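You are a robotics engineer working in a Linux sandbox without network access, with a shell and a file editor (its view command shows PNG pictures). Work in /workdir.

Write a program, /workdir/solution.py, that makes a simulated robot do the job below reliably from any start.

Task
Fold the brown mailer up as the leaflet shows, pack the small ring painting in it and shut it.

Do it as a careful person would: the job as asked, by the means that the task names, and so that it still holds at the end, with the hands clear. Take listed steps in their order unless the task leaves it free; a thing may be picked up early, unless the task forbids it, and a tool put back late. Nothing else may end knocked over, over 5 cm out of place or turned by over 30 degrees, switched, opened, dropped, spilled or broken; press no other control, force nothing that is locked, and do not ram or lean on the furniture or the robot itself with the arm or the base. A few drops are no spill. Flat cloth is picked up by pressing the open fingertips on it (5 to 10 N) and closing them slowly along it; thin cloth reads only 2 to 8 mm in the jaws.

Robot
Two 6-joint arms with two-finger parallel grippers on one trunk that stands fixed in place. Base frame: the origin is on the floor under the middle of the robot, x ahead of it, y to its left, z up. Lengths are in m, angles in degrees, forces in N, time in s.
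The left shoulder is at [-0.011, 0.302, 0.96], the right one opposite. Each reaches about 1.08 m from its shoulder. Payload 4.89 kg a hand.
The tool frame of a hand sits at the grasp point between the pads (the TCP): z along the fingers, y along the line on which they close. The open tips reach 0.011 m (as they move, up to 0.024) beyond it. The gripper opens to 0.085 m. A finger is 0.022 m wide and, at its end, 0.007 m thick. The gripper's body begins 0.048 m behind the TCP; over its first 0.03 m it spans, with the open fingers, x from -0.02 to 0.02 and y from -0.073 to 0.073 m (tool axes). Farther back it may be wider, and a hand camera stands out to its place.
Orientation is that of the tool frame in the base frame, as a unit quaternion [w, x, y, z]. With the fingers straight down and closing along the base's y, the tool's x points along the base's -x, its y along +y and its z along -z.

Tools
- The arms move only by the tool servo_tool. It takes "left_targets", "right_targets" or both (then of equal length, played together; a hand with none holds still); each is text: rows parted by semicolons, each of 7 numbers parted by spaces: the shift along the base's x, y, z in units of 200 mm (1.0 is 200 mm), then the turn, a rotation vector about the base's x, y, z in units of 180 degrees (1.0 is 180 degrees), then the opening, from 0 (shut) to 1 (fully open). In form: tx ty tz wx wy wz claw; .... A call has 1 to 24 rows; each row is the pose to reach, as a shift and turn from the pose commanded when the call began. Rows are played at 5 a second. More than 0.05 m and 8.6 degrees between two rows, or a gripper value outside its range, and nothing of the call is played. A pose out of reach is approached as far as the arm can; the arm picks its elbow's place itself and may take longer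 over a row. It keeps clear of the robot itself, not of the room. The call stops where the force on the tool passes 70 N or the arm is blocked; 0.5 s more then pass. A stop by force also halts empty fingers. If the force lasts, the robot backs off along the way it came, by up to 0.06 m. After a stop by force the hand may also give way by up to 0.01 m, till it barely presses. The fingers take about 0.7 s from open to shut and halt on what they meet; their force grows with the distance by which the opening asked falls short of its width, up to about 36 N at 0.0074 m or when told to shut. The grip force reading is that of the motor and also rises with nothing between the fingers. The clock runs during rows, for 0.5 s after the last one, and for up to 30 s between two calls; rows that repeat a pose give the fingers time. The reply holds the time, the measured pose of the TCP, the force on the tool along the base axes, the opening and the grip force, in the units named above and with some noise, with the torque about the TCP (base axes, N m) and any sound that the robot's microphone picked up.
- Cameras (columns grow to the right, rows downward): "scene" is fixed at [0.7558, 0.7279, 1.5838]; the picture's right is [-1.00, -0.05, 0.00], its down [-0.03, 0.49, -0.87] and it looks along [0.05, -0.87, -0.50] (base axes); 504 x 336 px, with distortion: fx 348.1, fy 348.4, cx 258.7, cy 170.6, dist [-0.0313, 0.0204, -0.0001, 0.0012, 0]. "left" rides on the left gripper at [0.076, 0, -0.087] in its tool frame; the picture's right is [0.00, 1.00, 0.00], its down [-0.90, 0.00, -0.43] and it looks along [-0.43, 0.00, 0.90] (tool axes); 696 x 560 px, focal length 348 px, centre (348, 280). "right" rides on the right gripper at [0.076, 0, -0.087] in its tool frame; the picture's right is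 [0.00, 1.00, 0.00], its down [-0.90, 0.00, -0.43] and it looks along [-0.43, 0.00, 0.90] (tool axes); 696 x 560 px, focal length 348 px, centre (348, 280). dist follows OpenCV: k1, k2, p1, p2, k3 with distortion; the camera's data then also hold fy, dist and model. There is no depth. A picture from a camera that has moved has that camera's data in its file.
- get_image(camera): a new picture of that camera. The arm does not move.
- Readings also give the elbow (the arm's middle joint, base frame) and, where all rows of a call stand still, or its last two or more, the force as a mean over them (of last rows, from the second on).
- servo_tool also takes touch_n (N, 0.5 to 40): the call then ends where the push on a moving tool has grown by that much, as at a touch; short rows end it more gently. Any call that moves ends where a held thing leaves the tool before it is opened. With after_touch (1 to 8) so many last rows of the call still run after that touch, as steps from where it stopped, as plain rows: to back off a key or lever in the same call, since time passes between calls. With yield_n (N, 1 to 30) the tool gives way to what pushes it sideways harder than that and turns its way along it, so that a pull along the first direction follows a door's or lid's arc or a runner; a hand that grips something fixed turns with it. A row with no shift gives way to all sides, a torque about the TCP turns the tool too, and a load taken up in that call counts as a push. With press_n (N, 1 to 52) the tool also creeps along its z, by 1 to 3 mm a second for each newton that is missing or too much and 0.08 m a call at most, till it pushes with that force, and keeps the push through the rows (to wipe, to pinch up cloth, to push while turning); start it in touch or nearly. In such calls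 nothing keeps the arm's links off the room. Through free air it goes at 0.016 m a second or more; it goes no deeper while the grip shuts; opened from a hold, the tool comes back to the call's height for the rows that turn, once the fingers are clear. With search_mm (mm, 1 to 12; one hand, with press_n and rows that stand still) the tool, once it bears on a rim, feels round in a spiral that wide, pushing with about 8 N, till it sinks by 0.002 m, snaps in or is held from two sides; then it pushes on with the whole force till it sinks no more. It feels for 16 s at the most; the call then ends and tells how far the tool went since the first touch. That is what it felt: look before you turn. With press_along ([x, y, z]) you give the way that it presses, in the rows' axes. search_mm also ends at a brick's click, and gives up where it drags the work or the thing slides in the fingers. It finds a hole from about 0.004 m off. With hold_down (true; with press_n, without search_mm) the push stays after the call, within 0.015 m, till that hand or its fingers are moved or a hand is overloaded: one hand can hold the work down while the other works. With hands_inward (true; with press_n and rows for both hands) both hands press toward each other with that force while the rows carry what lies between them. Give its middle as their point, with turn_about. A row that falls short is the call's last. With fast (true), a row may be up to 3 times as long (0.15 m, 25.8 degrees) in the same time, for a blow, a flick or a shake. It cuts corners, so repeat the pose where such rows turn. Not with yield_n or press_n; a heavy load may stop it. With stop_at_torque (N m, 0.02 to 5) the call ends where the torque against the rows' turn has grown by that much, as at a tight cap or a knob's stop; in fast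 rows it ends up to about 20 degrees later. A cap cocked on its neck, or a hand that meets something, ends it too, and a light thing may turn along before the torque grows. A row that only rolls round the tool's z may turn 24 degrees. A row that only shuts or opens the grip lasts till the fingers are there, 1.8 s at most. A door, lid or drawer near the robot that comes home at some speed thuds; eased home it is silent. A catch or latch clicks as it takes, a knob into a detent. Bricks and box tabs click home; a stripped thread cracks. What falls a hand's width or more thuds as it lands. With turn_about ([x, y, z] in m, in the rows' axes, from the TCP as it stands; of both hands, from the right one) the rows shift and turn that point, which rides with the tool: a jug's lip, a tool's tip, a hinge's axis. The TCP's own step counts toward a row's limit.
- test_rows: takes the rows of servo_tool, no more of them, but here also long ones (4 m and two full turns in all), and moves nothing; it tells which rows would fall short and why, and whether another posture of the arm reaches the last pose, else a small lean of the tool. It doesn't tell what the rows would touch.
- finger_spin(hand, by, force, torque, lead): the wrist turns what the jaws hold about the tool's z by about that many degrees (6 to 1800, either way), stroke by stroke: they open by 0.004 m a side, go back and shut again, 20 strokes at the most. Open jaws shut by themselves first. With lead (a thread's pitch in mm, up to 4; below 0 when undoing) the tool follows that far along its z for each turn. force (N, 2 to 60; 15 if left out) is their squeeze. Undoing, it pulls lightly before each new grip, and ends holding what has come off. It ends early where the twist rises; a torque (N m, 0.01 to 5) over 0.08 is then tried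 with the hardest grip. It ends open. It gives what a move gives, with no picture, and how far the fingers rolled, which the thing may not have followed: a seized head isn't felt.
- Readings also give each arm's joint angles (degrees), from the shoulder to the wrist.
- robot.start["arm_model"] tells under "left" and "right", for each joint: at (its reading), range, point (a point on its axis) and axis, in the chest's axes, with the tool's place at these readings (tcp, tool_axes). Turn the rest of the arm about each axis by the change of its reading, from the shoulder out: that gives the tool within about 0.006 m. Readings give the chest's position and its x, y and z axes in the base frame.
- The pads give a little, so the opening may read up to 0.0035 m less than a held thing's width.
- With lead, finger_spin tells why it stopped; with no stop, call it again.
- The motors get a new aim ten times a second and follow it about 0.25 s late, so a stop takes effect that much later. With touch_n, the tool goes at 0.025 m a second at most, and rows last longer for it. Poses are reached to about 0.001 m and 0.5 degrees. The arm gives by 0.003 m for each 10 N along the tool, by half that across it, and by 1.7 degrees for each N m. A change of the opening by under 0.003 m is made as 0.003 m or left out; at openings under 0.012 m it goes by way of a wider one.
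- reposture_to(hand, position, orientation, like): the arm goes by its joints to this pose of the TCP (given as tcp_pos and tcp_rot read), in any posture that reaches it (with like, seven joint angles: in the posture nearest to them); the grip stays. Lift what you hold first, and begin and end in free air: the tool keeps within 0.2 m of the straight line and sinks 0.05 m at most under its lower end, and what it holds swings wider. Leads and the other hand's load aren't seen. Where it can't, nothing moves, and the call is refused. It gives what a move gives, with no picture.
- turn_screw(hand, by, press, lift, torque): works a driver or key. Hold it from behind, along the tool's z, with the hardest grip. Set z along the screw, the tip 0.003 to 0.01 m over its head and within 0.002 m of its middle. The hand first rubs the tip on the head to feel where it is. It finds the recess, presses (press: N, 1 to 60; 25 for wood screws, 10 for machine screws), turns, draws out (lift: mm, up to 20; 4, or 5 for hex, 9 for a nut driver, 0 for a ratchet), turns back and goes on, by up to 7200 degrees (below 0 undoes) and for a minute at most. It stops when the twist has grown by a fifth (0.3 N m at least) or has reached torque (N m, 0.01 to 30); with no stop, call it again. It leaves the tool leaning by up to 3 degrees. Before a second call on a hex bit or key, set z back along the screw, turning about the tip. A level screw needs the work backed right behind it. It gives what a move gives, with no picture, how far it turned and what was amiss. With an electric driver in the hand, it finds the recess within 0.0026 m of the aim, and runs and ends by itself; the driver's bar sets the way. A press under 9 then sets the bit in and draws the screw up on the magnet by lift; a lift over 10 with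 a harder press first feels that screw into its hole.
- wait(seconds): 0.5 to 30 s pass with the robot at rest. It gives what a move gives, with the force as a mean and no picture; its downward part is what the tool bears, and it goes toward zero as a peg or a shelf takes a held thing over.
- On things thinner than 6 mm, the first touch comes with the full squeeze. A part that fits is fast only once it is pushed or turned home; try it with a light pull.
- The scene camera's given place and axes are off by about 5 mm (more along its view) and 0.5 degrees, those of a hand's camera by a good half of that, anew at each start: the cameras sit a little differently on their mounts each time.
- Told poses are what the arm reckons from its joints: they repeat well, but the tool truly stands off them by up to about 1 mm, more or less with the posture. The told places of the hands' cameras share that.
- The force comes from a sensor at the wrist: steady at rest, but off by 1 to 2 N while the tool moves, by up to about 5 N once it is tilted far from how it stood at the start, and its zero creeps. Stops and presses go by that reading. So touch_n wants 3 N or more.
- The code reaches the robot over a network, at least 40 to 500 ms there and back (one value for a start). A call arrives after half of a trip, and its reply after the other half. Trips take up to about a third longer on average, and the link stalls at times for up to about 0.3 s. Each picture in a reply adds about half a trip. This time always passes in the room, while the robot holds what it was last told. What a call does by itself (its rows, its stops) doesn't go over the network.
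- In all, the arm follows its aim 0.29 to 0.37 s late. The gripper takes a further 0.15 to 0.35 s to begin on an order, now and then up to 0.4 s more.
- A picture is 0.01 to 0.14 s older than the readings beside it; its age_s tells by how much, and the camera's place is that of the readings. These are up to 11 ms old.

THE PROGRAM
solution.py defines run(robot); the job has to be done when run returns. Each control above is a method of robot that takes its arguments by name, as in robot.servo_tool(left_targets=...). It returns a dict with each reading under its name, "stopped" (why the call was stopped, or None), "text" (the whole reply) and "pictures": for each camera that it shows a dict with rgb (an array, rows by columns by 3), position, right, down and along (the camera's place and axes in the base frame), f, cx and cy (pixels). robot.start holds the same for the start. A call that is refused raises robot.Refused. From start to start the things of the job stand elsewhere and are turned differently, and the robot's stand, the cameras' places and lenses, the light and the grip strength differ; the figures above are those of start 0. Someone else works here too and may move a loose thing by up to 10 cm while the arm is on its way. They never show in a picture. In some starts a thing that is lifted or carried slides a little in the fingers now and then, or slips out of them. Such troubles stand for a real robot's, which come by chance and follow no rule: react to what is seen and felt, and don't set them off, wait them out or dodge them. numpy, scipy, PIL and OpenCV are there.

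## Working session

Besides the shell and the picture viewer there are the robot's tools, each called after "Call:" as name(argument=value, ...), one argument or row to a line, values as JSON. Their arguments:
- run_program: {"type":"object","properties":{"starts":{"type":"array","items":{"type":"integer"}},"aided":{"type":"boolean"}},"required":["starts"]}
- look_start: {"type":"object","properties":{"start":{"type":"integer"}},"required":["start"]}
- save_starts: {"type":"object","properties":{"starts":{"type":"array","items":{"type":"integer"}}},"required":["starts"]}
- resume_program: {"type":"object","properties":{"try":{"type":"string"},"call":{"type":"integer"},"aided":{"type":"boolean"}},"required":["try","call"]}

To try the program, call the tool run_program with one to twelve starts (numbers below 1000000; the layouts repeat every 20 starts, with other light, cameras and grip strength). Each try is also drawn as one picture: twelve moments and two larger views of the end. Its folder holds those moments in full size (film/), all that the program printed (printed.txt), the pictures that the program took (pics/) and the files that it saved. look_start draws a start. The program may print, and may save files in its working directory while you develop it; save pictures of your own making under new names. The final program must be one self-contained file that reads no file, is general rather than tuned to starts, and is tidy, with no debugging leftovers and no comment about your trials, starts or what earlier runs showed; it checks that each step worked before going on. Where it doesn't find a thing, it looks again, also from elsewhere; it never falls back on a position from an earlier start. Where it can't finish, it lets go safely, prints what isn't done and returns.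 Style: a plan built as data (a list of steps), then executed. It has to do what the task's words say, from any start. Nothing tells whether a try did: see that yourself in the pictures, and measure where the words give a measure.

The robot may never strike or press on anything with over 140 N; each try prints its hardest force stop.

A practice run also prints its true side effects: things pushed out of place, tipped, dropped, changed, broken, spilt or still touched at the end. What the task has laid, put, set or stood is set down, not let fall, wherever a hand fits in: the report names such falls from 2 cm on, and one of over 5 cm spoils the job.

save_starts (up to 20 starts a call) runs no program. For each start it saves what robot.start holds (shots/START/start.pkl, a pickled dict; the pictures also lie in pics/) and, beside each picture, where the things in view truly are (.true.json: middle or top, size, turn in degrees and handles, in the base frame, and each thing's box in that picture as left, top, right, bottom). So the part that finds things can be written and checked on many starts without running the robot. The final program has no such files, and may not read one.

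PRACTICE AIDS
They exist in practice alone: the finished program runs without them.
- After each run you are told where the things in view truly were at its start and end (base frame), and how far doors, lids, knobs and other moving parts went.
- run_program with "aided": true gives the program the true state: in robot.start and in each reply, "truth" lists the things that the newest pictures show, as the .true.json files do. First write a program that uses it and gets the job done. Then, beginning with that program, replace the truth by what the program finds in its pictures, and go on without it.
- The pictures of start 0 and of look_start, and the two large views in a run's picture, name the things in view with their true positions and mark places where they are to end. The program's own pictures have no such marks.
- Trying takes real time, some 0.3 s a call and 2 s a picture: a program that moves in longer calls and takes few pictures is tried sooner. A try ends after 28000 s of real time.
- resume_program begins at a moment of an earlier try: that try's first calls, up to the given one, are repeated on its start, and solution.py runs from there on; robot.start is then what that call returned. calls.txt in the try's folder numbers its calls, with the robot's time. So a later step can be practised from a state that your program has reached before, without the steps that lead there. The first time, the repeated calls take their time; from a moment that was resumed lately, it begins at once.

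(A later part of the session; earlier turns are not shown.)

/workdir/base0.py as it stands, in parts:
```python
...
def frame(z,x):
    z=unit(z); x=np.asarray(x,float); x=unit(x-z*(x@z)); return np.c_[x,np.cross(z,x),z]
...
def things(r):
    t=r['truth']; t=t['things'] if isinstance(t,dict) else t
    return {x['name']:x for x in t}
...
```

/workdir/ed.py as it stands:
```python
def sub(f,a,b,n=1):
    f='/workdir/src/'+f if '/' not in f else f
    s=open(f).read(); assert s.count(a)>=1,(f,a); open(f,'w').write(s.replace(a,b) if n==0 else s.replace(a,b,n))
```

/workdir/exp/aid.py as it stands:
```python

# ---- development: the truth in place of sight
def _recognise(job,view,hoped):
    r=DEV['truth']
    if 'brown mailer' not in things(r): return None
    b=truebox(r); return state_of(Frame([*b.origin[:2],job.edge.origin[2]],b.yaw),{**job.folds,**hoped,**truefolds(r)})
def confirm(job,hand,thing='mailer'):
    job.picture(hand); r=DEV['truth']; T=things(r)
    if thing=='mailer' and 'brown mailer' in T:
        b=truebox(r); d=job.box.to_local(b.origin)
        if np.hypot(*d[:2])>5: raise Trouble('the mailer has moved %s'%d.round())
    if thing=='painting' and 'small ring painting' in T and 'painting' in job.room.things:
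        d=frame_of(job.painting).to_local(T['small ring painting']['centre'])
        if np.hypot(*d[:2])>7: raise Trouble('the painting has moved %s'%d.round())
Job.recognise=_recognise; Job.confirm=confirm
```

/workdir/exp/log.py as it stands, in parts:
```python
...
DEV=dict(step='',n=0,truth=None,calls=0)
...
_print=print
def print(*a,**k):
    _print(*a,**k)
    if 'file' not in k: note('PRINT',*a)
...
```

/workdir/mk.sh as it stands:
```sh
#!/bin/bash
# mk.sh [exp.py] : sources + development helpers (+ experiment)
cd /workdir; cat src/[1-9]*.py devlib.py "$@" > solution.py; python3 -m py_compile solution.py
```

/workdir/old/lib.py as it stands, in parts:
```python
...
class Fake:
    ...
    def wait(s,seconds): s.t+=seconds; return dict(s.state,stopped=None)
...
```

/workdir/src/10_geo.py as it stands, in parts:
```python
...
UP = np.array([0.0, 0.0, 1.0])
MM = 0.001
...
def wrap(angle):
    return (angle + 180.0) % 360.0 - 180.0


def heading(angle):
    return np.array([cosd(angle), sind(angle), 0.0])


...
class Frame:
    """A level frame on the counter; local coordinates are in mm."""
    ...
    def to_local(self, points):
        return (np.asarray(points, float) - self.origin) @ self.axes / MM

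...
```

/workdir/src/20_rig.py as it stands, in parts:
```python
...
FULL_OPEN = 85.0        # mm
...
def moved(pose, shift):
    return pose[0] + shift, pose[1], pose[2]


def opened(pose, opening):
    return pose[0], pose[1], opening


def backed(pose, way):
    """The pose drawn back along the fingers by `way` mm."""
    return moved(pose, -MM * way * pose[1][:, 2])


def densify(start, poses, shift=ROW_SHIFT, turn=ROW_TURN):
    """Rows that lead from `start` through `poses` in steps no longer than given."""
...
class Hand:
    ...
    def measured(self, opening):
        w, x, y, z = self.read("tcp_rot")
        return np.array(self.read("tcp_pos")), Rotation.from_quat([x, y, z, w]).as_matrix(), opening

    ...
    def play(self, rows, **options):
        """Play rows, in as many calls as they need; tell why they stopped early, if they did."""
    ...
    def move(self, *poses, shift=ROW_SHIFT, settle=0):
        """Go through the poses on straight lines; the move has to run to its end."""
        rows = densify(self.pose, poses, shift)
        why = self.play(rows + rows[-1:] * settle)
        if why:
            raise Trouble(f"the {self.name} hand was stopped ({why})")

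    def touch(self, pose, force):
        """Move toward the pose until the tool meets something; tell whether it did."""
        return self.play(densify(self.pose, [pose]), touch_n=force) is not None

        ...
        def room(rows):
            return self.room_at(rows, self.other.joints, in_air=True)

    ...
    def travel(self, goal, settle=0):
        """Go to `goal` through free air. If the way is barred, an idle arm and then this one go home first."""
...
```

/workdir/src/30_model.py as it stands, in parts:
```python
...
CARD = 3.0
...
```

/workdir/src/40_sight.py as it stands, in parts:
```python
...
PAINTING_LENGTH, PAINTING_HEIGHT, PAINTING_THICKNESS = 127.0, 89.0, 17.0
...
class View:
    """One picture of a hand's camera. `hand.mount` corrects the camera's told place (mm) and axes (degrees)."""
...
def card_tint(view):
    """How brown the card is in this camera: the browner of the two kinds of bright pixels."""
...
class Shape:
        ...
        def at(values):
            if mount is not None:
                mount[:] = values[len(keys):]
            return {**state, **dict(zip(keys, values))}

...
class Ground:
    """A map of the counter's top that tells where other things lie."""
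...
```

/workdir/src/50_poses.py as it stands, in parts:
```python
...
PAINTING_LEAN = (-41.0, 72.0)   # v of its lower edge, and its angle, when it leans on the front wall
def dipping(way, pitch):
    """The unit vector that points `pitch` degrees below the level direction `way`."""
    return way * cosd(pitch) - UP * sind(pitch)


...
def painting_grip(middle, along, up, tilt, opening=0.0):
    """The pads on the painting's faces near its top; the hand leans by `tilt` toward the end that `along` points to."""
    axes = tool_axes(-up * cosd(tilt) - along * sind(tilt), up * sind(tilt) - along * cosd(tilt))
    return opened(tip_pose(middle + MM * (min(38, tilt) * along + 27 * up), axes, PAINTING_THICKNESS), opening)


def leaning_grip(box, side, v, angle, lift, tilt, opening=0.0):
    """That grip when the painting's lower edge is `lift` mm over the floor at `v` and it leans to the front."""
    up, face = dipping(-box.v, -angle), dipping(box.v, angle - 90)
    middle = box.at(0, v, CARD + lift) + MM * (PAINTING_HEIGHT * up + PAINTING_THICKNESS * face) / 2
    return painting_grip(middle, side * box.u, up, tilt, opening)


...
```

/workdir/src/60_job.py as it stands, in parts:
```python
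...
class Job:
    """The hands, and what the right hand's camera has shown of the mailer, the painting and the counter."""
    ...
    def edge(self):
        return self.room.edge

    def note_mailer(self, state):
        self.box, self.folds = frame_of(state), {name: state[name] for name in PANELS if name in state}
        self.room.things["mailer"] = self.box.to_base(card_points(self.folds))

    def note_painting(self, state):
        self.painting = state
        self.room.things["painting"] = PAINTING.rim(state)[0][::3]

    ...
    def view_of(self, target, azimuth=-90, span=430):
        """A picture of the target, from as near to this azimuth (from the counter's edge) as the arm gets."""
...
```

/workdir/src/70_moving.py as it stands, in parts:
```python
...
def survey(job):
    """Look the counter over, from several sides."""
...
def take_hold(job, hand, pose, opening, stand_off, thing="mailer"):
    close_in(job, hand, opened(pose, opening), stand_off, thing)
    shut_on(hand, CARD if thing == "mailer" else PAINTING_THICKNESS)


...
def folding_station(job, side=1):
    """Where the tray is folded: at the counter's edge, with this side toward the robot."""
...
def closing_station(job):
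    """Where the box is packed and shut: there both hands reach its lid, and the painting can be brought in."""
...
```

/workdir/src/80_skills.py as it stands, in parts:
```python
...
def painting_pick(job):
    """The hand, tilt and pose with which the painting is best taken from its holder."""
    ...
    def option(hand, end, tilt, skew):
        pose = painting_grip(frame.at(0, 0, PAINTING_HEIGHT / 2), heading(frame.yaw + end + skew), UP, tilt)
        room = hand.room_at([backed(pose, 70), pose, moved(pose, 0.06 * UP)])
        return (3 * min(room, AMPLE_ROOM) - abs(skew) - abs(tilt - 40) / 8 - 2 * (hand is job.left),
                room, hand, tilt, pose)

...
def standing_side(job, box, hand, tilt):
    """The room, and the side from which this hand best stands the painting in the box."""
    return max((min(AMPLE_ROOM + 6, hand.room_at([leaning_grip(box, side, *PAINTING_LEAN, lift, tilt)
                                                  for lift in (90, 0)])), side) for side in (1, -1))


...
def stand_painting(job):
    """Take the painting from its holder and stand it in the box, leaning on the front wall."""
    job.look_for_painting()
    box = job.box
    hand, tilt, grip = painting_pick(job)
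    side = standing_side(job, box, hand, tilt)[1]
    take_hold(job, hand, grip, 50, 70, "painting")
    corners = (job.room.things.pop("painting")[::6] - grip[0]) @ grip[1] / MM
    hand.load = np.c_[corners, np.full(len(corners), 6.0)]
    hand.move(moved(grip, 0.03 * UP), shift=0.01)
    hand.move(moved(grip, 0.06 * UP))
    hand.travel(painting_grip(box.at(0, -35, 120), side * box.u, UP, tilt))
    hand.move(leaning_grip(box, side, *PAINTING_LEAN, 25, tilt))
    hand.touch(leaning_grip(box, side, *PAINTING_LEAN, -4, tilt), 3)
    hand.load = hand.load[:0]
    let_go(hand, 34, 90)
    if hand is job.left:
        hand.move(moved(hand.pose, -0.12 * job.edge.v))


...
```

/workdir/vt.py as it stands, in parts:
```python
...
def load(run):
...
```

```bash
cd /workdir && cp -r src bak/src_087 && cat > e_.py <<'E'
from ed import *
sub('80_skills.py','''        pose = painting_grip(frame.at(0, 0, PAINTING_HEIGHT / 2), heading(frame.yaw + end + skew), UP, tilt)
''','''        pose = painting_grip(frame.at(0, 0, PAINTING_HEIGHT / 2), heading(frame.yaw + end + skew), UP, tilt,
                             min(FULL_OPEN, 50 + 1.5 * abs(skew)))
''')
sub('80_skills.py','''    take_hold(job, hand, grip, 50, 70, "painting")
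''','''    take_hold(job, hand, grip, grip[2], 70, "painting")
    grip = opened(grip, 0)
''')
E
./py e_.py && cat > exp/slip.py <<'E'

def run(robot):
    k=int(os.getcwd().split('start')[1]); job=Job(robot)
    S=pickle.load(open(f'/workdir/shots/{k%20}/survey.pkl','rb')); job.room.edge=Frame(*S['E']); job.note_mailer(S['box']); job.note_painting(S['painting'])
    job.ground=Ground.__new__(Ground); job.ground.edge=job.edge; job.ground.gaps=S['gaps']; job.height_felt=True
    job.right.brown=card_tint(View(robot.start['pictures']['right'],job.right)); DEV['step']=(8,'painting')
    pickle.dump(dict(model={k:job.robot.start[k] for k in ('arm_model','chest position')}),open('step08.pkl','wb'))
    folding_station(job); box=closing_station(job)
    def where(tag):
        r=robot.get_image(camera='scene'); T=things(r); p=T.get('small ring painting'); h=T.get('picture holder')
        _print(tag,p and (job.edge.to_local(p['centre']).round(0),round(wrap(p['yaw']-job.edge.yaw)),p.get('tilt')),h and job.edge.to_local(h['centre']).round(0))
    hand,tilt,grip=painting_pick(job); side=standing_side(job,box,hand,tilt)[1]
    try:
        take_hold(job,hand,grip,grip[2],70,'painting'); grip=opened(grip,0); t0=hand.reply['t']; p0=hand.tip
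        corners=(job.room.things.pop("painting")[::6]-grip[0])@grip[1]/MM; hand.load=np.c_[corners,np.full(len(corners),6.0)]
        hand.move(moved(grip,0.03*UP),shift=0.01); hand.move(moved(grip,0.06*UP))
        hand.travel(painting_grip(box.at(0,-35,120),side*box.u,UP,tilt))
        hand.move(leaning_grip(box,side,*PAINTING_LEAN,25,tilt))
        hand.touch(leaning_grip(box,side,*PAINTING_LEAN,6,tilt),3)
        r=robot.get_image(camera='scene'); p=things(r).get('small ring painting'); g=hand.measured(0)
        want=box.at(0,PAINTING_LEAN[0],CARD+6)+MM*(PAINTING_HEIGHT*dipping(-box.v,-72)+PAINTING_THICKNESS*dipping(box.v,72-90))/2
        _print(k,hand.name,'carried; off',p and ((p['centre']-want)@g[1]/MM).round(1),p and (round(wrap(2*(p['yaw']-box.yaw))/2,1),p['tilt']),'w',hand.width)
    except Trouble as e:
        _print(k,hand.name,e,'dt %.1f'%(hand.reply['t']-t0),'way',((hand.tip-p0)@job.edge.axes/MM).round(0),hand.sounds.strip())
        hand.load=hand.load[:0]; hand.pose=hand.measured(0); robot.wait(seconds=1); where('  lies')
        hand.grip(60); hand.play(densify(hand.pose,[backed(hand.pose,80)])); hand.busy=False
        spot=np.array(things(robot.get_image(camera='scene'))['small ring painting']['centre'])
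        for az in (-90,0,-180): job.view_of(spot,az,380)
E
./mk.sh exp/log.py exp/aid.py exp/slip.py; python3 -c "
import json;d=json.load(open('/workdir/shots/0/pics/000_scene.true.json')) if 0 else None"; ls shots/0 shots/0/pics; cat shots/0/pics/*scene.true.json | python3 -c "
import json,sys;d=json.load(sys.stdin);d=d['things'] if isinstance(d,dict) else d
for x in d:
    if 'mailer ' not in x['name']: print(x)"
```

```text
shots/0:
pics
start.pkl
survey.pkl

shots/0/pics:
000_left.json
000_left.png
000_left.true.json
000_right.json
000_right.png
000_right.true.json
000_scene.json
000_scene.png
000_scene.true.json
{'name': 'brown mailer', 'centre': [0.853, -0.271, 0.913], 'size': [0.186, 0.123, 0.003], 'yaw': 111.0, 'tilt': 0, 'foot_top_z': [0.911, 0.914], 'box': [225, 179, 273, 214]}
{'name': 'small ring painting', 'centre': [1.008, -0.072, 0.967], 'size': [0.127, 0.089, 0.017], 'yaw': 85.0, 'tilt': 90, 'foot_top_z': [0.923, 1.012], 'box': [177, 191, 199, 243]}
```

Call:
run_program(
  starts=[0,1,2,3,4,5,6,7,8,11,13,14],
  aided=true,
)

```text
start 0: the program ran to its end; ended at 21 s after 10 calls; force stops 0; side effects: art mini is still touched; picture: runs/088_start0/film.png
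truly, at the start (base frame, m): brown mailer middle [0.853, -0.271, 0.913], turned 111.0 degrees; small ring painting middle [1.008, -0.072, 0.967], turned 85.0 degrees; brown mailer inside top [0.85, -0.272, 0.914], turned 111.0 degrees; brown mailer tuck flap middle [0.613, -0.362, 0.912], turned to 0.0 degrees (shut 90.0, open 0.0); brown mailer right lid wing middle [0.652, -0.239, 0.913], turned to 0.0 degrees (shut 90.0, open 0.0); brown mailer lid middle [0.69, -0.333, 0.913], turned to 0.0 degrees (shut 90.0, open 0.0); brown mailer left lid wing middle [0.725, -0.428, 0.913], turned to 0.0 degrees (shut 90.0, open 0.0); brown mailer right back ear middle [0.73, -0.192, 0.913], turned to -0.0 degrees (shut 90.0, open 0.0); brown mailer back wall middle [0.771, -0.302, 0.913], turned to -0.1 degrees (shut 90.0, open 0.0)
truly, at the end (base frame, m): brown mailer middle [0.853, -0.271, 0.913], turned 111.0 degrees; small ring painting middle [0.561, -0.319, 0.965], turned 105.0 degrees; brown mailer inside top [0.85, -0.272, 0.914], turned 111.0 degrees; brown mailer tuck flap middle [0.613, -0.362, 0.912], turned to 0.0 degrees (shut 90.0, open 0.0); brown mailer lid middle [0.69, -0.333, 0.913], turned to 0.0 degrees (shut 90.0, open 0.0); brown mailer right lid wing middle [0.652, -0.239, 0.913], turned to 0.0 degrees (shut 90.0, open 0.0); brown mailer left lid wing middle [0.725, -0.428, 0.913], turned to 0.0 degrees (shut 90.0, open 0.0); brown mailer back wall middle [0.771, -0.302, 0.913], turned to -0.1 degrees (shut 90.0, open 0.0); brown mailer right back ear middle [0.73, -0.192, 0.913], turned to -0.0 degrees (shut 90.0, open 0.0); brown mailer left back ear middle [0.814, -0.411, 0.913], turned to -0.0 degrees (shut 90.0, open 0.0); side cupboard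 drawer middle [0.67, -0.442, 0.753], slid to 0.0 (shut 0.0, open 0.4); grey wiping cloth middle [0.483, -0.693, 0.912], its own corners [[0.277, -0.709, 0.912], [0.491, -0.892, 0.912], [0.679, -0.68, 0.912], [0.465, -0.496, 0.912]], 100% lying open; brown mailer right outer wall middle [0.81, -0.158, 0.913], turned to -0.0 degrees (shut 90.0, open 0.0); brown mailer left outer wall middle [0.896, -0.383, 0.913], turned to -0.0 degrees (shut 90.0, open 0.0); brown mailer right wall top middle [0.8, -0.131, 0.913], turned to -0.0 degrees (shut 90.0, open 0.0); brown mailer left wall top middle [0.907, -0.41, 0.913], turned to -0.0 degrees (shut 90.0, open 0.0)
truly, parts that move: brown mailer tuck flap turns from 90 (shut) to 0 (open) degrees: 0 at the start, 0 to 0 on the way, 0 at the end; brown mailer right lid wing turns from 90 (shut) to 0 (open) degrees: 0 at the start, 0 to 0 on the way, 0 at the end; brown mailer lid turns from 90 (shut) to 0 (open) degrees: 0 at the start, 0 to 0 on the way, 0 at the end; brown mailer left lid wing turns from 90 (shut) to 0 (open) degrees: 0 at the start, 0 to 0 on the way, 0 at the end; brown mailer right back ear turns from 90 (shut) to 0 (open) degrees: -0 at the start, -0 to -0 on the way, -0 at the end; brown mailer back wall turns from 90 (shut) to 0 (open) degrees: -0.1 at the start, -0.1 to -0.1 on the way, -0.1 at the end; brown mailer front wall turns from 90 (shut) to 0 (open) degrees: -0 at the start, -0 to -0 on the way, -0 at the end; brown mailer right front ear turns from 90 (shut) to 0 (open) degrees: -0 at the start, -0 to -0 on the way, -0 at the end
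0 right carried; off [-0.5  0.  -0.9] (np.float64(-0.1), 72) w 16.7

start 1: the program ran to its end; ended at 22 s after 10 calls; force stops 0; side effects: art mini is still touched; picture: runs/088_start1/film.png
truly, at the start (base frame, m): brown mailer middle [0.75, -0.334, 0.913], turned -161.0 degrees; small ring painting middle [0.91, -0.098, 0.967], turned -101.0 degrees; brown mailer inside top [0.752, -0.338, 0.914], turned -161.0 degrees; brown mailer right inner wall middle [0.581, -0.393, 0.913], turned to 0.0 degrees (shut 90.0, open 0.0); brown mailer right wall top middle [0.609, -0.384, 0.913], turned to -0.0 degrees (shut 90.0, open 0.0); brown mailer right back ear middle [0.669, -0.455, 0.913], turned to -0.0 degrees (shut 90.0, open 0.0); brown mailer right outer wall middle [0.637, -0.374, 0.913], turned to -0.0 degrees (shut 90.0, open 0.0); brown mailer right lid wing middle [0.713, -0.534, 0.913], turned to 0.0 degrees (shut 90.0, open 0.0); brown mailer right front ear middle [0.611, -0.291, 0.913], turned to -0.0 degrees (shut 90.0, open 0.0)
truly, at the end (base frame, m): brown mailer middle [0.75, -0.334, 0.913], turned -161.0 degrees; small ring painting middle [0.549, -0.33, 0.965], turned -75.0 degrees; brown mailer inside top [0.752, -0.338, 0.914], turned -161.0 degrees; brown mailer right inner wall middle [0.581, -0.393, 0.913], turned to 0.0 degrees (shut 90.0, open 0.0); brown mailer right wall top middle [0.609, -0.384, 0.913], turned to -0.0 degrees (shut 90.0, open 0.0); brown mailer right outer wall middle [0.637, -0.374, 0.913], turned to -0.0 degrees (shut 90.0, open 0.0); brown mailer right front ear middle [0.611, -0.291, 0.913], turned to -0.0 degrees (shut 90.0, open 0.0); brown mailer right back ear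 middle [0.669, -0.455, 0.913], turned to -0.0 degrees (shut 90.0, open 0.0); brown mailer front wall middle [0.721, -0.251, 0.913], turned to -0.0 degrees (shut 90.0, open 0.0); brown mailer back wall middle [0.78, -0.417, 0.913], turned to -0.1 degrees (shut 90.0, open 0.0); brown mailer lid middle [0.808, -0.499, 0.913], turned to 0.0 degrees (shut 90.0, open 0.0); brown mailer left outer wall middle [0.864, -0.294, 0.913], turned to -0.0 degrees (shut 90.0, open 0.0); brown mailer left front ear middle [0.832, -0.214, 0.913], turned to -0.0 degrees (shut 90.0, open 0.0); brown mailer left back ear middle [0.89, -0.377, 0.913], turned to -0.0 degrees (shut 90.0, open 0.0); brown mailer tuck flap middle [0.836, -0.577, 0.912], turned to 0.0 degrees (shut 90.0, open 0.0); brown mailer left wall top middle [0.892, -0.285, 0.913], turned to -0.0 degrees (shut 90.0, open 0.0)
truly, parts that move: brown mailer right inner wall turns from 90 (shut) to 0 (open) degrees: 0 at the start, 0 to 0 on the way, 0 at the end; brown mailer right wall top turns from 90 (shut) to 0 (open) degrees: -0 at the start, -0 to -0 on the way, -0 at the end; brown mailer right back ear turns from 90 (shut) to 0 (open) degrees: -0 at the start, -0 to -0 on the way, -0 at the end; brown mailer right outer wall turns from 90 (shut) to 0 (open) degrees: -0 at the start, -0 to -0 on the way, -0 at the end; brown mailer right lid wing turns from 90 (shut) to 0 (open) degrees: 0 at the start, 0 to 0 on the way, 0 at the end; brown mailer right front ear turns from 90 (shut) to 0 (open) degrees: -0 at the start, -0 to -0 on the way, -0 at the end; brown mailer left front ear turns from 90 (shut) to 0 (open) degrees: -0 at the start, -0 to -0 on the way, -0 at the end; brown mailer left inner wall turns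 from 90 (shut) to 0 (open) degrees: 0 at the start, 0 to 0 on the way, 0 at the end
1 right carried; off [ 0.7 -0.1  0.5] (np.float64(-0.1), 108) w 16.799999999999997

start 2: the program ran to its end; ended at 32 s after 12 calls; force stops 0; side effects: art mini is still touched; picture: runs/088_start2/film.png
truly, at the start (base frame, m): brown mailer middle [0.745, -0.301, 0.913], turned -132.0 degrees; small ring painting middle [0.99, -0.064, 0.967], turned -8.0 degrees; brown mailer inside top [0.748, -0.304, 0.914], turned -132.0 degrees; brown mailer right front ear middle [0.602, -0.329, 0.913], turned to -0.0 degrees (shut 90.0, open 0.0); brown mailer right inner wall middle [0.625, -0.434, 0.913], turned to 0.0 degrees (shut 90.0, open 0.0); brown mailer right wall top middle [0.645, -0.412, 0.913], turned to -0.0 degrees (shut 90.0, open 0.0); brown mailer right outer wall middle [0.665, -0.39, 0.913], turned to -0.0 degrees (shut 90.0, open 0.0)
truly, at the end (base frame, m): brown mailer middle [0.745, -0.301, 0.913], turned -132.0 degrees; small ring painting middle [0.548, -0.33, 0.966], turned 105.0 degrees; brown mailer inside top [0.748, -0.304, 0.914], turned -132.0 degrees; brown mailer right front ear middle [0.602, -0.329, 0.913], turned to -0.0 degrees (shut 90.0, open 0.0); brown mailer right inner wall middle [0.625, -0.434, 0.913], turned to 0.0 degrees (shut 90.0, open 0.0); brown mailer right wall top middle [0.645, -0.412, 0.913], turned to -0.0 degrees (shut 90.0, open 0.0); brown mailer right outer wall middle [0.665, -0.39, 0.913], turned to -0.0 degrees (shut 90.0, open 0.0); brown mailer right back ear middle [0.731, -0.446, 0.913], turned to -0.0 degrees (shut 90.0, open 0.0); brown mailer front wall middle [0.68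, -0.242, 0.913], turned to -0.0 degrees (shut 90.0, open 0.0); brown mailer back wall middle [0.811, -0.36, 0.913], turned to -0.1 degrees (shut 90.0, open 0.0); side cupboard drawer middle [0.6, -0.513, 0.753], slid to 0.0 (shut 0.0, open 0.4); brown mailer left front ear middle [0.76, -0.156, 0.913], turned to -0.0 degrees (shut 90.0, open 0.0); brown mailer lid middle [0.874, -0.418, 0.913], turned to 0.0 degrees (shut 90.0, open 0.0); brown mailer left outer wall middle [0.826, -0.212, 0.913], turned to -0.0 degrees (shut 90.0, open 0.0); brown mailer left wall top middle [0.846, -0.19, 0.913], turned to -0.0 degrees (shut 90.0, open 0.0); brown mailer left back ear middle [0.888, -0.272, 0.913], turned to -0.0 degrees (shut 90.0, open 0.0)
truly, parts that move: brown mailer right front ear turns from 90 (shut) to 0 (open) degrees: -0 at the start, -0 to -0 on the way, -0 at the end; brown mailer right inner wall turns from 90 (shut) to 0 (open) degrees: 0 at the start, 0 to 0 on the way, 0 at the end; brown mailer right wall top turns from 90 (shut) to 0 (open) degrees: -0 at the start, -0 to -0 on the way, -0 at the end; brown mailer right outer wall turns from 90 (shut) to 0 (open) degrees: -0 at the start, -0 to -0 on the way, -0 at the end; brown mailer left inner wall turns from 90 (shut) to 0 (open) degrees: 0 at the start, 0 to 0 on the way, 0 at the end; brown mailer left front ear turns from 90 (shut) to 0 (open) degrees: -0 at the start, -0 to -0 on the way, -0 at the end; brown mailer left wall top turns from 90 (shut) to 0 (open) degrees: -0 at the start, -0 to -0 on the way, -0 at the end; brown mailer left outer wall turns from 90 (shut) to 0 (open) degrees: -0 at the start, -0 to -0 on the way, -0 at the end
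2 right carried; off [1.6 0.6 0.1] (np.float64(-0.1), 72) w 16.6

start 3: the program ran to its end; ended at 29 s after 12 calls; force stops 0; side effects: art mini is still touched; picture: runs/088_start3/film.png
truly, at the start (base frame, m): brown mailer middle [0.665, -0.326, 0.913], turned -149.0 degrees; small ring painting middle [0.948, -0.052, 0.967], turned 179.0 degrees; brown mailer inside top [0.667, -0.33, 0.914], turned -149.0 degrees; brown mailer right inner wall middle [0.511, -0.418, 0.913], turned to 0.0 degrees (shut 90.0, open 0.0); brown mailer right wall top middle [0.536, -0.403, 0.913], turned to -0.0 degrees (shut 90.0, open 0.0); brown mailer right outer wall middle [0.562, -0.388, 0.913], turned to -0.0 degrees (shut 90.0, open 0.0); brown mailer right front ear middle [0.52, -0.312, 0.913], turned to -0.0 degrees (shut 90.0, open 0.0); brown mailer right back ear middle [0.609, -0.461, 0.913], turned to -0.0 degrees (shut 90.0, open 0.0); brown mailer right lid wing middle [0.668, -0.53, 0.913], turned to 0.0 degrees (shut 90.0, open 0.0); brown mailer front wall middle [0.62, -0.251, 0.913], turned to -0.0 degrees (shut 90.0, open 0.0); brown mailer back wall middle [0.71, -0.402, 0.913], turned to -0.1 degrees (shut 90.0, open 0.0); brown mailer lid middle [0.754, -0.476, 0.913], turned to 0.0 degrees (shut 90.0, open 0.0)
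truly, at the end (base frame, m): brown mailer middle [0.665, -0.326, 0.913], turned -149.0 degrees; small ring painting middle [0.552, -0.327, 0.966], turned -75.0 degrees; brown mailer inside top [0.667, -0.33, 0.914], turned -149.0 degrees; brown mailer right outer wall middle [0.562, -0.388, 0.913], turned to -0.0 degrees (shut 90.0, open 0.0); brown mailer right wall top middle [0.536, -0.403, 0.913], turned to -0.0 degrees (shut 90.0, open 0.0); brown mailer right inner wall middle [0.511, -0.418, 0.913], turned to 0.0 degrees (shut 90.0, open 0.0); brown mailer right front ear middle [0.52, -0.312, 0.913], turned to -0.0 degrees (shut 90.0, open 0.0); brown mailer right back ear middle [0.609, -0.461, 0.913], turned to -0.0 degrees (shut 90.0, open 0.0); brown mailer front wall middle [0.62, -0.251, 0.913], turned to -0.0 degrees (shut 90.0, open 0.0); brown mailer back wall middle [0.71, -0.402, 0.913], turned to -0.1 degrees (shut 90.0, open 0.0); brown mailer lid middle [0.754, -0.476, 0.913], turned to 0.0 degrees (shut 90.0, open 0.0); brown mailer left outer wall middle [0.768, -0.265, 0.913], turned to -0.0 degrees (shut 90.0, open 0.0); brown mailer left front ear middle [0.721, -0.192, 0.913], turned to -0.0 degrees (shut 90.0, open 0.0); brown mailer left back ear middle [0.81, -0.341, 0.913], turned to -0.0 degrees (shut 90.0, open 0.0); side cupboard drawer middle [0.6, -0.513, 0.753], slid to 0.0 (shut 0.0, open 0.4); brown mailer left wall top middle [0.793, -0.249, 0.913], turned to -0.0 degrees (shut 90.0, open 0.0)
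truly, parts that move: brown mailer right inner wall turns from 90 (shut) to 0 (open) degrees: 0 at the start, 0 to 0 on the way, 0 at the end; brown mailer right wall top turns from 90 (shut) to 0 (open) degrees: -0 at the start, -0 to -0 on the way, -0 at the end; brown mailer right outer wall turns from 90 (shut) to 0 (open) degrees: -0 at the start, -0 to -0 on the way, -0 at the end; brown mailer right front ear turns from 90 (shut) to 0 (open) degrees: -0 at the start, -0 to -0 on the way, -0 at the end; brown mailer right back ear turns from 90 (shut) to 0 (open) degrees: -0 at the start, -0 to -0 on the way, -0 at the end; brown mailer right lid wing turns from 90 (shut) to 0 (open) degrees: 0 at the start, 0 to 0 on the way, 0 at the end; brown mailer front wall turns from 90 (shut) to 0 (open) degrees: -0 at the start, -0 to -0 on the way, -0 at the end; brown mailer back wall turns from 90 (shut) to 0 (open) degrees: -0.1 at the start, -0.1 to -0.1 on the way, -0.1 at the end
3 right carried; off [ 1.3 -0.5 -0.6] (np.float64(-0.0), 108) w 16.799999999999997

start 4: the program ran to its end; ended at 23 s after 10 calls; force stops 0; side effects: art mini is still touched; picture: runs/088_start4/film.png
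truly, at the start (base frame, m): brown mailer middle [0.773, -0.383, 0.913], turned -46.0 degrees; small ring painting middle [0.978, -0.018, 0.967], turned 58.0 degrees; brown mailer inside top [0.776, -0.38, 0.914], turned -46.0 degrees; brown mailer left front ear middle [0.629, -0.358, 0.913], turned to -0.0 degrees (shut 90.0, open 0.0); brown mailer front wall middle [0.71, -0.444, 0.913], turned to -0.0 degrees (shut 90.0, open 0.0); brown mailer left outer wall middle [0.69, -0.296, 0.913], turned to -0.0 degrees (shut 90.0, open 0.0); brown mailer right front ear middle [0.791, -0.528, 0.913], turned to -0.0 degrees (shut 90.0, open 0.0); brown mailer left wall top middle [0.669, -0.275, 0.913], turned to -0.0 degrees (shut 90.0, open 0.0); grey wiping cloth middle [0.448, -0.728, 0.912], its own corners [[0.241, -0.744, 0.912], [0.455, -0.927, 0.912], [0.643, -0.715, 0.912], [0.43, -0.532, 0.912]], 100% lying open; brown mailer left inner wall middle [0.649, -0.254, 0.913], turned to 0.0 degrees (shut 90.0, open 0.0); brown mailer right outer wall middle [0.856, -0.47, 0.913], turned to -0.0 degrees (shut 90.0, open 0.0); brown mailer left back ear middle [0.755, -0.239, 0.913], turned to -0.0 degrees (shut 90.0, open 0.0); brown mailer right wall top middle [0.877, -0.491, 0.913], turned to -0.0 degrees (shut 90.0, open 0.0); brown mailer back wall middle [0.837, -0.322, 0.913], turned to -0.1 degrees (shut 90.0, open 0.0); side cupboard drawer middle [0.635, -0.478, 0.753], slid to 0.0 (shut 0.0, open 0.4); brown mailer right inner wall middle [0.897, -0.513, 0.913], turned to 0.0 degrees (shut 90.0, open 0.0)
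truly, at the end (base frame, m): brown mailer middle [0.773, -0.383, 0.913], turned -46.0 degrees; small ring painting middle [0.57, -0.307, 0.965], turned 105.0 degrees; brown mailer inside top [0.776, -0.38, 0.914], turned -46.0 degrees; brown mailer left front ear middle [0.629, -0.358, 0.913], turned to -0.0 degrees (shut 90.0, open 0.0); brown mailer left wall top middle [0.669, -0.275, 0.913], turned to -0.0 degrees (shut 90.0, open 0.0); brown mailer left inner wall middle [0.649, -0.254, 0.913], turned to 0.0 degrees (shut 90.0, open 0.0); brown mailer left outer wall middle [0.69, -0.296, 0.913], turned to -0.0 degrees (shut 90.0, open 0.0); brown mailer front wall middle [0.71, -0.444, 0.913], turned to -0.0 degrees (shut 90.0, open 0.0); brown mailer left back ear middle [0.755, -0.239, 0.913], turned to -0.0 degrees (shut 90.0, open 0.0); brown mailer back wall middle [0.837, -0.322, 0.913], turned to -0.1 degrees (shut 90.0, open 0.0); side cupboard drawer middle [0.635, -0.478, 0.753], slid to 0.0 (shut 0.0, open 0.4); brown mailer right front ear middle [0.791, -0.528, 0.913], turned to -0.0 degrees (shut 90.0, open 0.0); brown mailer right outer wall middle [0.856, -0.47, 0.913], turned to -0.0 degrees (shut 90.0, open 0.0); brown mailer left lid wing middle [0.83, -0.188, 0.913], turned to 0.0 degrees (shut 90.0, open 0.0); brown mailer right wall top middle [0.877, -0.491, 0.913], turned to -0.0 degrees (shut 90.0, open 0.0); brown mailer lid middle [0.899, -0.262, 0.913], turned to 0.0 degrees (shut 90.0, open 0.0)
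truly, parts that move: brown mailer left front ear turns from 90 (shut) to 0 (open) degrees: -0 at the start, -0 to -0 on the way, -0 at the end; brown mailer front wall turns from 90 (shut) to 0 (open) degrees: -0 at the start, -0 to -0 on the way, -0 at the end; brown mailer left outer wall turns from 90 (shut) to 0 (open) degrees: -0 at the start, -0 to -0 on the way, -0 at the end; brown mailer right front ear turns from 90 (shut) to 0 (open) degrees: -0 at the start, -0 to -0 on the way, -0 at the end; brown mailer left wall top turns from 90 (shut) to 0 (open) degrees: -0 at the start, -0 to -0 on the way, -0 at the end; brown mailer left inner wall turns from 90 (shut) to 0 (open) degrees: 0 at the start, 0 to 0 on the way, 0 at the end; brown mailer right outer wall turns from 90 (shut) to 0 (open) degrees: -0 at the start, -0 to -0 on the way, -0 at the end; brown mailer left back ear turns from 90 (shut) to 0 (open) degrees: -0 at the start, -0 to -0 on the way, -0 at the end
4 right carried; off [ 2.  -0.3  1.5] (np.float64(-0.1), 72) w 16.799999999999997

start 5: the program ran to its end; ended at 24 s after 10 calls; force stops 0; side effects: art mini is still touched; picture: runs/088_start5/film.png
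truly, at the start (base frame, m): brown mailer middle [0.77, -0.292, 0.913], turned -150.0 degrees; small ring painting middle [0.903, -0.056, 0.967], turned 82.0 degrees; brown mailer inside top [0.772, -0.296, 0.914], turned -150.0 degrees; brown mailer right inner wall middle [0.615, -0.382, 0.913], turned to 0.0 degrees (shut 90.0, open 0.0); brown mailer right wall top middle [0.64, -0.367, 0.913], turned to -0.0 degrees (shut 90.0, open 0.0); brown mailer right outer wall middle [0.666, -0.352, 0.913], turned to -0.0 degrees (shut 90.0, open 0.0); brown mailer right front ear middle [0.625, -0.275, 0.913], turned to -0.0 degrees (shut 90.0, open 0.0); brown mailer right back ear middle [0.712, -0.426, 0.913], turned to -0.0 degrees (shut 90.0, open 0.0); brown mailer right lid wing middle [0.77, -0.496, 0.913], turned to 0.0 degrees (shut 90.0, open 0.0); grey wiping cloth middle [0.412, -0.763, 0.912], its own corners [[0.206, -0.78, 0.912], [0.42, -0.963, 0.912], [0.608, -0.75, 0.912], [0.394, -0.567, 0.912]], 100% lying open
truly, at the end (base frame, m): brown mailer middle [0.77, -0.292, 0.913], turned -150.0 degrees; small ring painting middle [0.529, -0.349, 0.965], turned 105.0 degrees; brown mailer inside top [0.772, -0.296, 0.914], turned -150.0 degrees; brown mailer right inner wall middle [0.615, -0.382, 0.913], turned to 0.0 degrees (shut 90.0, open 0.0); brown mailer right wall top middle [0.64, -0.367, 0.913], turned to -0.0 degrees (shut 90.0, open 0.0); brown mailer right outer wall middle [0.666, -0.352, 0.913], turned to -0.0 degrees (shut 90.0, open 0.0); brown mailer right front ear middle [0.625, -0.275, 0.913], turned to -0.0 degrees (shut 90.0, open 0.0); brown mailer right back ear middle [0.712, -0.426, 0.913], turned to -0.0 degrees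 (shut 90.0, open 0.0); brown mailer right lid wing middle [0.77, -0.496, 0.913], turned to 0.0 degrees (shut 90.0, open 0.0); side cupboard drawer middle [0.6, -0.513, 0.753], slid to 0.0 (shut 0.0, open 0.4); brown mailer front wall middle [0.727, -0.216, 0.913], turned to -0.0 degrees (shut 90.0, open 0.0); brown mailer back wall middle [0.814, -0.369, 0.913], turned to -0.1 degrees (shut 90.0, open 0.0); brown mailer lid middle [0.857, -0.444, 0.913], turned to 0.0 degrees (shut 90.0, open 0.0); grey wiping cloth middle [0.412, -0.763, 0.912], its own corners [[0.206, -0.78, 0.912], [0.42, -0.963, 0.912], [0.608, -0.75, 0.912], [0.394, -0.567, 0.912]], 100% lying open; brown mailer tuck flap middle [0.898, -0.516, 0.912], turned to 0.0 degrees (shut 90.0, open 0.0); brown mailer left outer wall middle [0.874, -0.233, 0.913], turned to -0.0 degrees (shut 90.0, open 0.0)
truly, parts that move: brown mailer right inner wall turns from 90 (shut) to 0 (open) degrees: 0 at the start, 0 to 0 on the way, 0 at the end; brown mailer right wall top turns from 90 (shut) to 0 (open) degrees: -0 at the start, -0 to -0 on the way, -0 at the end; brown mailer right outer wall turns from 90 (shut) to 0 (open) degrees: -0 at the start, -0 to -0 on the way, -0 at the end; brown mailer right front ear turns from 90 (shut) to 0 (open) degrees: -0 at the start, -0 to -0 on the way, -0 at the end; brown mailer right back ear turns from 90 (shut) to 0 (open) degrees: -0 at the start, -0 to -0 on the way, -0 at the end; brown mailer right lid wing turns from 90 (shut) to 0 (open) degrees: 0 at the start, 0 to 0 on the way, 0 at the end; brown mailer left inner wall turns from 90 (shut) to 0 (open) degrees: 0 at the start, 0 to 0 on the way, 0 at the end; brown mailer left front ear turns from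 90 (shut) to 0 (open) degrees: -0 at the start, -0 to -0 on the way, -0 at the end
5 right carried; off [ 0.8 -0.2  0.5] (np.float64(-0.0), 72) w 16.6

start 6: the program ran to its end; ended at 21 s after 10 calls; force stops 0; side effects: art mini is still touched; picture: runs/088_start6/film.png
truly, at the start (base frame, m): brown mailer middle [0.777, -0.322, 0.913], turned -84.0 degrees; small ring painting middle [0.979, -0.019, 0.967], turned 51.0 degrees; brown mailer inside top [0.781, -0.322, 0.914], turned -84.0 degrees; brown mailer left front ear middle [0.678, -0.216, 0.913], turned to -0.0 degrees (shut 90.0, open 0.0); brown mailer left inner wall middle [0.757, -0.144, 0.913], turned to 0.0 degrees (shut 90.0, open 0.0); grey wiping cloth middle [0.518, -0.657, 0.912], its own corners [[0.312, -0.673, 0.912], [0.526, -0.857, 0.912], [0.714, -0.644, 0.912], [0.5, -0.461, 0.912]], 100% lying open
truly, at the end (base frame, m): brown mailer middle [0.777, -0.322, 0.913], turned -84.0 degrees; small ring painting middle [0.589, -0.291, 0.965], turned 105.0 degrees; brown mailer inside top [0.781, -0.322, 0.914], turned -84.0 degrees; brown mailer front wall middle [0.69, -0.332, 0.913], turned to -0.0 degrees (shut 90.0, open 0.0); brown mailer right front ear middle [0.704, -0.449, 0.913], turned to -0.0 degrees (shut 90.0, open 0.0); brown mailer left front ear middle [0.678, -0.216, 0.913], turned to -0.0 degrees (shut 90.0, open 0.0); brown mailer right outer wall middle [0.791, -0.442, 0.913], turned to -0.0 degrees (shut 90.0, open 0.0); brown mailer left outer wall middle [0.764, -0.203, 0.913], turned to -0.0 degrees (shut 90.0, open 0.0); brown mailer right wall top middle [0.794, -0.471, 0.913], turned to -0.0 degrees (shut 90.0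, open 0.0); brown mailer left wall top middle [0.76, -0.174, 0.913], turned to -0.0 degrees (shut 90.0, open 0.0); brown mailer right inner wall middle [0.797, -0.501, 0.913], turned to 0.0 degrees (shut 90.0, open 0.0); brown mailer left inner wall middle [0.757, -0.144, 0.913], turned to 0.0 degrees (shut 90.0, open 0.0); side cupboard drawer middle [0.706, -0.407, 0.753], slid to 0.0 (shut 0.0, open 0.4); brown mailer back wall middle [0.865, -0.313, 0.913], turned to -0.1 degrees (shut 90.0, open 0.0); brown mailer right back ear middle [0.877, -0.429, 0.913], turned to -0.0 degrees (shut 90.0, open 0.0); brown mailer left back ear middle [0.85, -0.196, 0.913], turned to -0.0 degrees (shut 90.0, open 0.0)
truly, parts that move: brown mailer left front ear turns from 90 (shut) to 0 (open) degrees: -0 at the start, -0 to -0 on the way, -0 at the end; brown mailer left inner wall turns from 90 (shut) to 0 (open) degrees: 0 at the start, 0 to 0 on the way, 0 at the end; brown mailer left lid wing turns from 90 (shut) to 0 (open) degrees: 0 at the start, 0 to 0 on the way, 0 at the end; brown mailer left back ear turns from 90 (shut) to 0 (open) degrees: -0 at the start, -0 to -0 on the way, -0 at the end; brown mailer left wall top turns from 90 (shut) to 0 (open) degrees: -0 at the start, -0 to -0 on the way, -0 at the end; brown mailer left outer wall turns from 90 (shut) to 0 (open) degrees: -0 at the start, -0 to -0 on the way, -0 at the end; brown mailer lid turns from 90 (shut) to 0 (open) degrees: 0 at the start, 0 to 0 on the way, 0 at the end; brown mailer back wall turns from 90 (shut) to 0 (open) degrees: -0.1 at the start, -0.1 to -0.1 on the way, -0.1 at the end
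6 right carried; off [-0.5 -1.  -0.9] (np.float64(-0.0), 72) w 16.7

start 7: the program ran to its end; ended at 29 s after 12 calls; force stops 0; side effects: art mini is still touched; picture: runs/088_start7/film.png
truly, at the start (base frame, m): brown mailer middle [0.779, -0.313, 0.913], turned -138.0 degrees; small ring painting middle [0.918, -0.03, 0.967], turned 159.0 degrees; brown mailer inside top [0.782, -0.316, 0.914], turned -138.0 degrees; brown mailer right front ear middle [0.634, -0.327, 0.913], turned to -0.0 degrees (shut 90.0, open 0.0); brown mailer right inner wall middle [0.645, -0.433, 0.913], turned to 0.0 degrees (shut 90.0, open 0.0); brown mailer right wall top middle [0.667, -0.413, 0.913], turned to -0.0 degrees (shut 90.0, open 0.0); brown mailer right outer wall middle [0.689, -0.393, 0.913], turned to -0.0 degrees (shut 90.0, open 0.0)
truly, at the end (base frame, m): brown mailer middle [0.779, -0.313, 0.913], turned -138.0 degrees; small ring painting middle [0.58, -0.301, 0.967], turned -75.0 degrees; brown mailer inside top [0.782, -0.316, 0.914], turned -138.0 degrees; brown mailer right front ear middle [0.634, -0.327, 0.913], turned to -0.0 degrees (shut 90.0, open 0.0); brown mailer right inner wall middle [0.645, -0.433, 0.913], turned to 0.0 degrees (shut 90.0, open 0.0); brown mailer right wall top middle [0.667, -0.413, 0.913], turned to -0.0 degrees (shut 90.0, open 0.0); brown mailer right outer wall middle [0.689, -0.393, 0.913], turned to -0.0 degrees (shut 90.0, open 0.0); brown mailer front wall middle [0.721, -0.248, 0.913], turned to -0.0 degrees (shut 90.0, open 0.0); brown mailer right back ear middle [0.749, -0.456, 0.913], turned to -0.0 degrees (shut 90.0, open 0.0); brown mailer back wall middle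 [0.838, -0.379, 0.913], turned to -0.1 degrees (shut 90.0, open 0.0); side cupboard drawer middle [0.635, -0.478, 0.753], slid to 0.0 (shut 0.0, open 0.4); brown mailer right lid wing middle [0.821, -0.512, 0.913], turned to 0.0 degrees (shut 90.0, open 0.0); brown mailer left front ear middle [0.809, -0.171, 0.913], turned to -0.0 degrees (shut 90.0, open 0.0); brown mailer left outer wall middle [0.868, -0.233, 0.913], turned to -0.0 degrees (shut 90.0, open 0.0); brown mailer lid middle [0.895, -0.443, 0.913], turned to 0.0 degrees (shut 90.0, open 0.0); brown mailer left wall top middle [0.891, -0.213, 0.913], turned to -0.0 degrees (shut 90.0, open 0.0)
truly, parts that move: brown mailer right front ear turns from 90 (shut) to 0 (open) degrees: -0 at the start, -0 to -0 on the way, -0 at the end; brown mailer right inner wall turns from 90 (shut) to 0 (open) degrees: 0 at the start, 0 to 0 on the way, 0 at the end; brown mailer right wall top turns from 90 (shut) to 0 (open) degrees: -0 at the start, -0 to -0 on the way, -0 at the end; brown mailer right outer wall turns from 90 (shut) to 0 (open) degrees: -0 at the start, -0 to -0 on the way, -0 at the end; brown mailer left front ear turns from 90 (shut) to 0 (open) degrees: -0 at the start, -0 to -0 on the way, -0 at the end; brown mailer left inner wall turns from 90 (shut) to 0 (open) degrees: 0 at the start, 0 to 0 on the way, 0 at the end; brown mailer left wall top turns from 90 (shut) to 0 (open) degrees: -0 at the start, -0 to -0 on the way, -0 at the end; brown mailer left outer wall turns from 90 (shut) to 0 (open) degrees: -0 at the start, -0 to -0 on the way, -0 at the end
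7 right carried; off [ 1.6  0.  -1.4] (np.float64(0.1), 108) w 16.799999999999997

start 8: the program ran to its end; ended at 30 s after 12 calls; force stops 0; side effects: art mini is still touched; picture: runs/088_start8/film.png
truly, at the start (base frame, m): brown mailer middle [0.823, -0.198, 0.913], turned 117.0 degrees; small ring painting middle [1.005, -0.013, 0.967], turned -161.0 degrees; brown mailer inside top [0.819, -0.2, 0.914], turned 117.0 degrees; brown mailer tuck flap middle [0.593, -0.313, 0.912], turned to 0.0 degrees (shut 90.0, open 0.0); brown mailer lid middle [0.667, -0.276, 0.913], turned to 0.0 degrees (shut 90.0, open 0.0); brown mailer right lid wing middle [0.62, -0.186, 0.913], turned to 0.0 degrees (shut 90.0, open 0.0); brown mailer left lid wing middle [0.71, -0.367, 0.913], turned to 0.0 degrees (shut 90.0, open 0.0); brown mailer back wall middle [0.744, -0.237, 0.913], turned to -0.1 degrees (shut 90.0, open 0.0); brown mailer right back ear middle [0.693, -0.132, 0.913], turned to -0.0 degrees (shut 90.0, open 0.0); brown mailer left back ear middle [0.798, -0.341, 0.913], turned to -0.0 degrees (shut 90.0, open 0.0); brown mailer right inner wall middle [0.743, -0.037, 0.913], turned to 0.0 degrees (shut 90.0, open 0.0); grey wiping cloth middle [0.518, -0.658, 0.912], its own corners [[0.312, -0.674, 0.912], [0.526, -0.857, 0.912], [0.714, -0.644, 0.912], [0.5, -0.461, 0.912]], 100% lying open
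truly, at the end (base frame, m): brown mailer middle [0.823, -0.198, 0.913], turned 117.0 degrees; small ring painting middle [0.567, -0.31, 0.962], turned 106.0 degrees; brown mailer inside top [0.819, -0.2, 0.914], turned 117.0 degrees; brown mailer tuck flap middle [0.593, -0.313, 0.912], turned to 0.0 degrees (shut 90.0, open 0.0); brown mailer right lid wing middle [0.62, -0.186, 0.913], turned to 0.0 degrees (shut 90.0, open 0.0); brown mailer lid middle [0.667, -0.276, 0.913], turned to 0.0 degrees (shut 90.0, open 0.0); brown mailer right back ear middle [0.693, -0.132, 0.913], turned to -0.0 degrees (shut 90.0, open 0.0); brown mailer left lid wing middle [0.71, -0.367, 0.913], turned to 0.0 degrees (shut 90.0, open 0.0); brown mailer back wall middle [0.744, -0.237, 0.913], turned to -0.1 degrees (shut 90.0, open 0.0); brown mailer left back ear middle [0.798, -0.341, 0.913], turned to -0.0 degrees (shut 90.0, open 0.0); brown mailer right outer wall middle [0.769, -0.09, 0.913], turned to -0.0 degrees (shut 90.0, open 0.0); brown mailer right wall top middle [0.756, -0.064, 0.913], turned to -0.0 degrees (shut 90.0, open 0.0); brown mailer right inner wall middle [0.743, -0.037, 0.913], turned to 0.0 degrees (shut 90.0, open 0.0); side cupboard drawer middle [0.706, -0.407, 0.753], slid to 0.0 (shut 0.0, open 0.4); brown mailer left outer wall middle [0.877, -0.305, 0.913], turned to -0.0 degrees (shut 90.0, open 0.0); brown mailer left wall top middle [0.89, -0.332, 0.913], turned to -0.0 degrees (shut 90.0, open 0.0)
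truly, parts that move: brown mailer tuck flap turns from 90 (shut) to 0 (open) degrees: 0 at the start, 0 to 0 on the way, 0 at the end; brown mailer lid turns from 90 (shut) to 0 (open) degrees: 0 at the start, 0 to 0 on the way, 0 at the end; brown mailer right lid wing turns from 90 (shut) to 0 (open) degrees: 0 at the start, 0 to 0 on the way, 0 at the end; brown mailer left lid wing turns from 90 (shut) to 0 (open) degrees: 0 at the start, 0 to 0 on the way, 0 at the end; brown mailer back wall turns from 90 (shut) to 0 (open) degrees: -0.1 at the start, -0.1 to -0.1 on the way, -0.1 at the end; brown mailer right back ear turns from 90 (shut) to 0 (open) degrees: -0 at the start, -0 to -0 on the way, -0 at the end; brown mailer left back ear turns from 90 (shut) to 0 (open) degrees: -0 at the start, -0 to -0 on the way, -0 at the end; brown mailer right inner wall turns from 90 (shut) to 0 (open) degrees: 0 at the start, 0 to 0 on the way, 0 at the end
8 left carried; off [-2.7  0.4  1.2] (np.float64(1.1), 72) w 16.6

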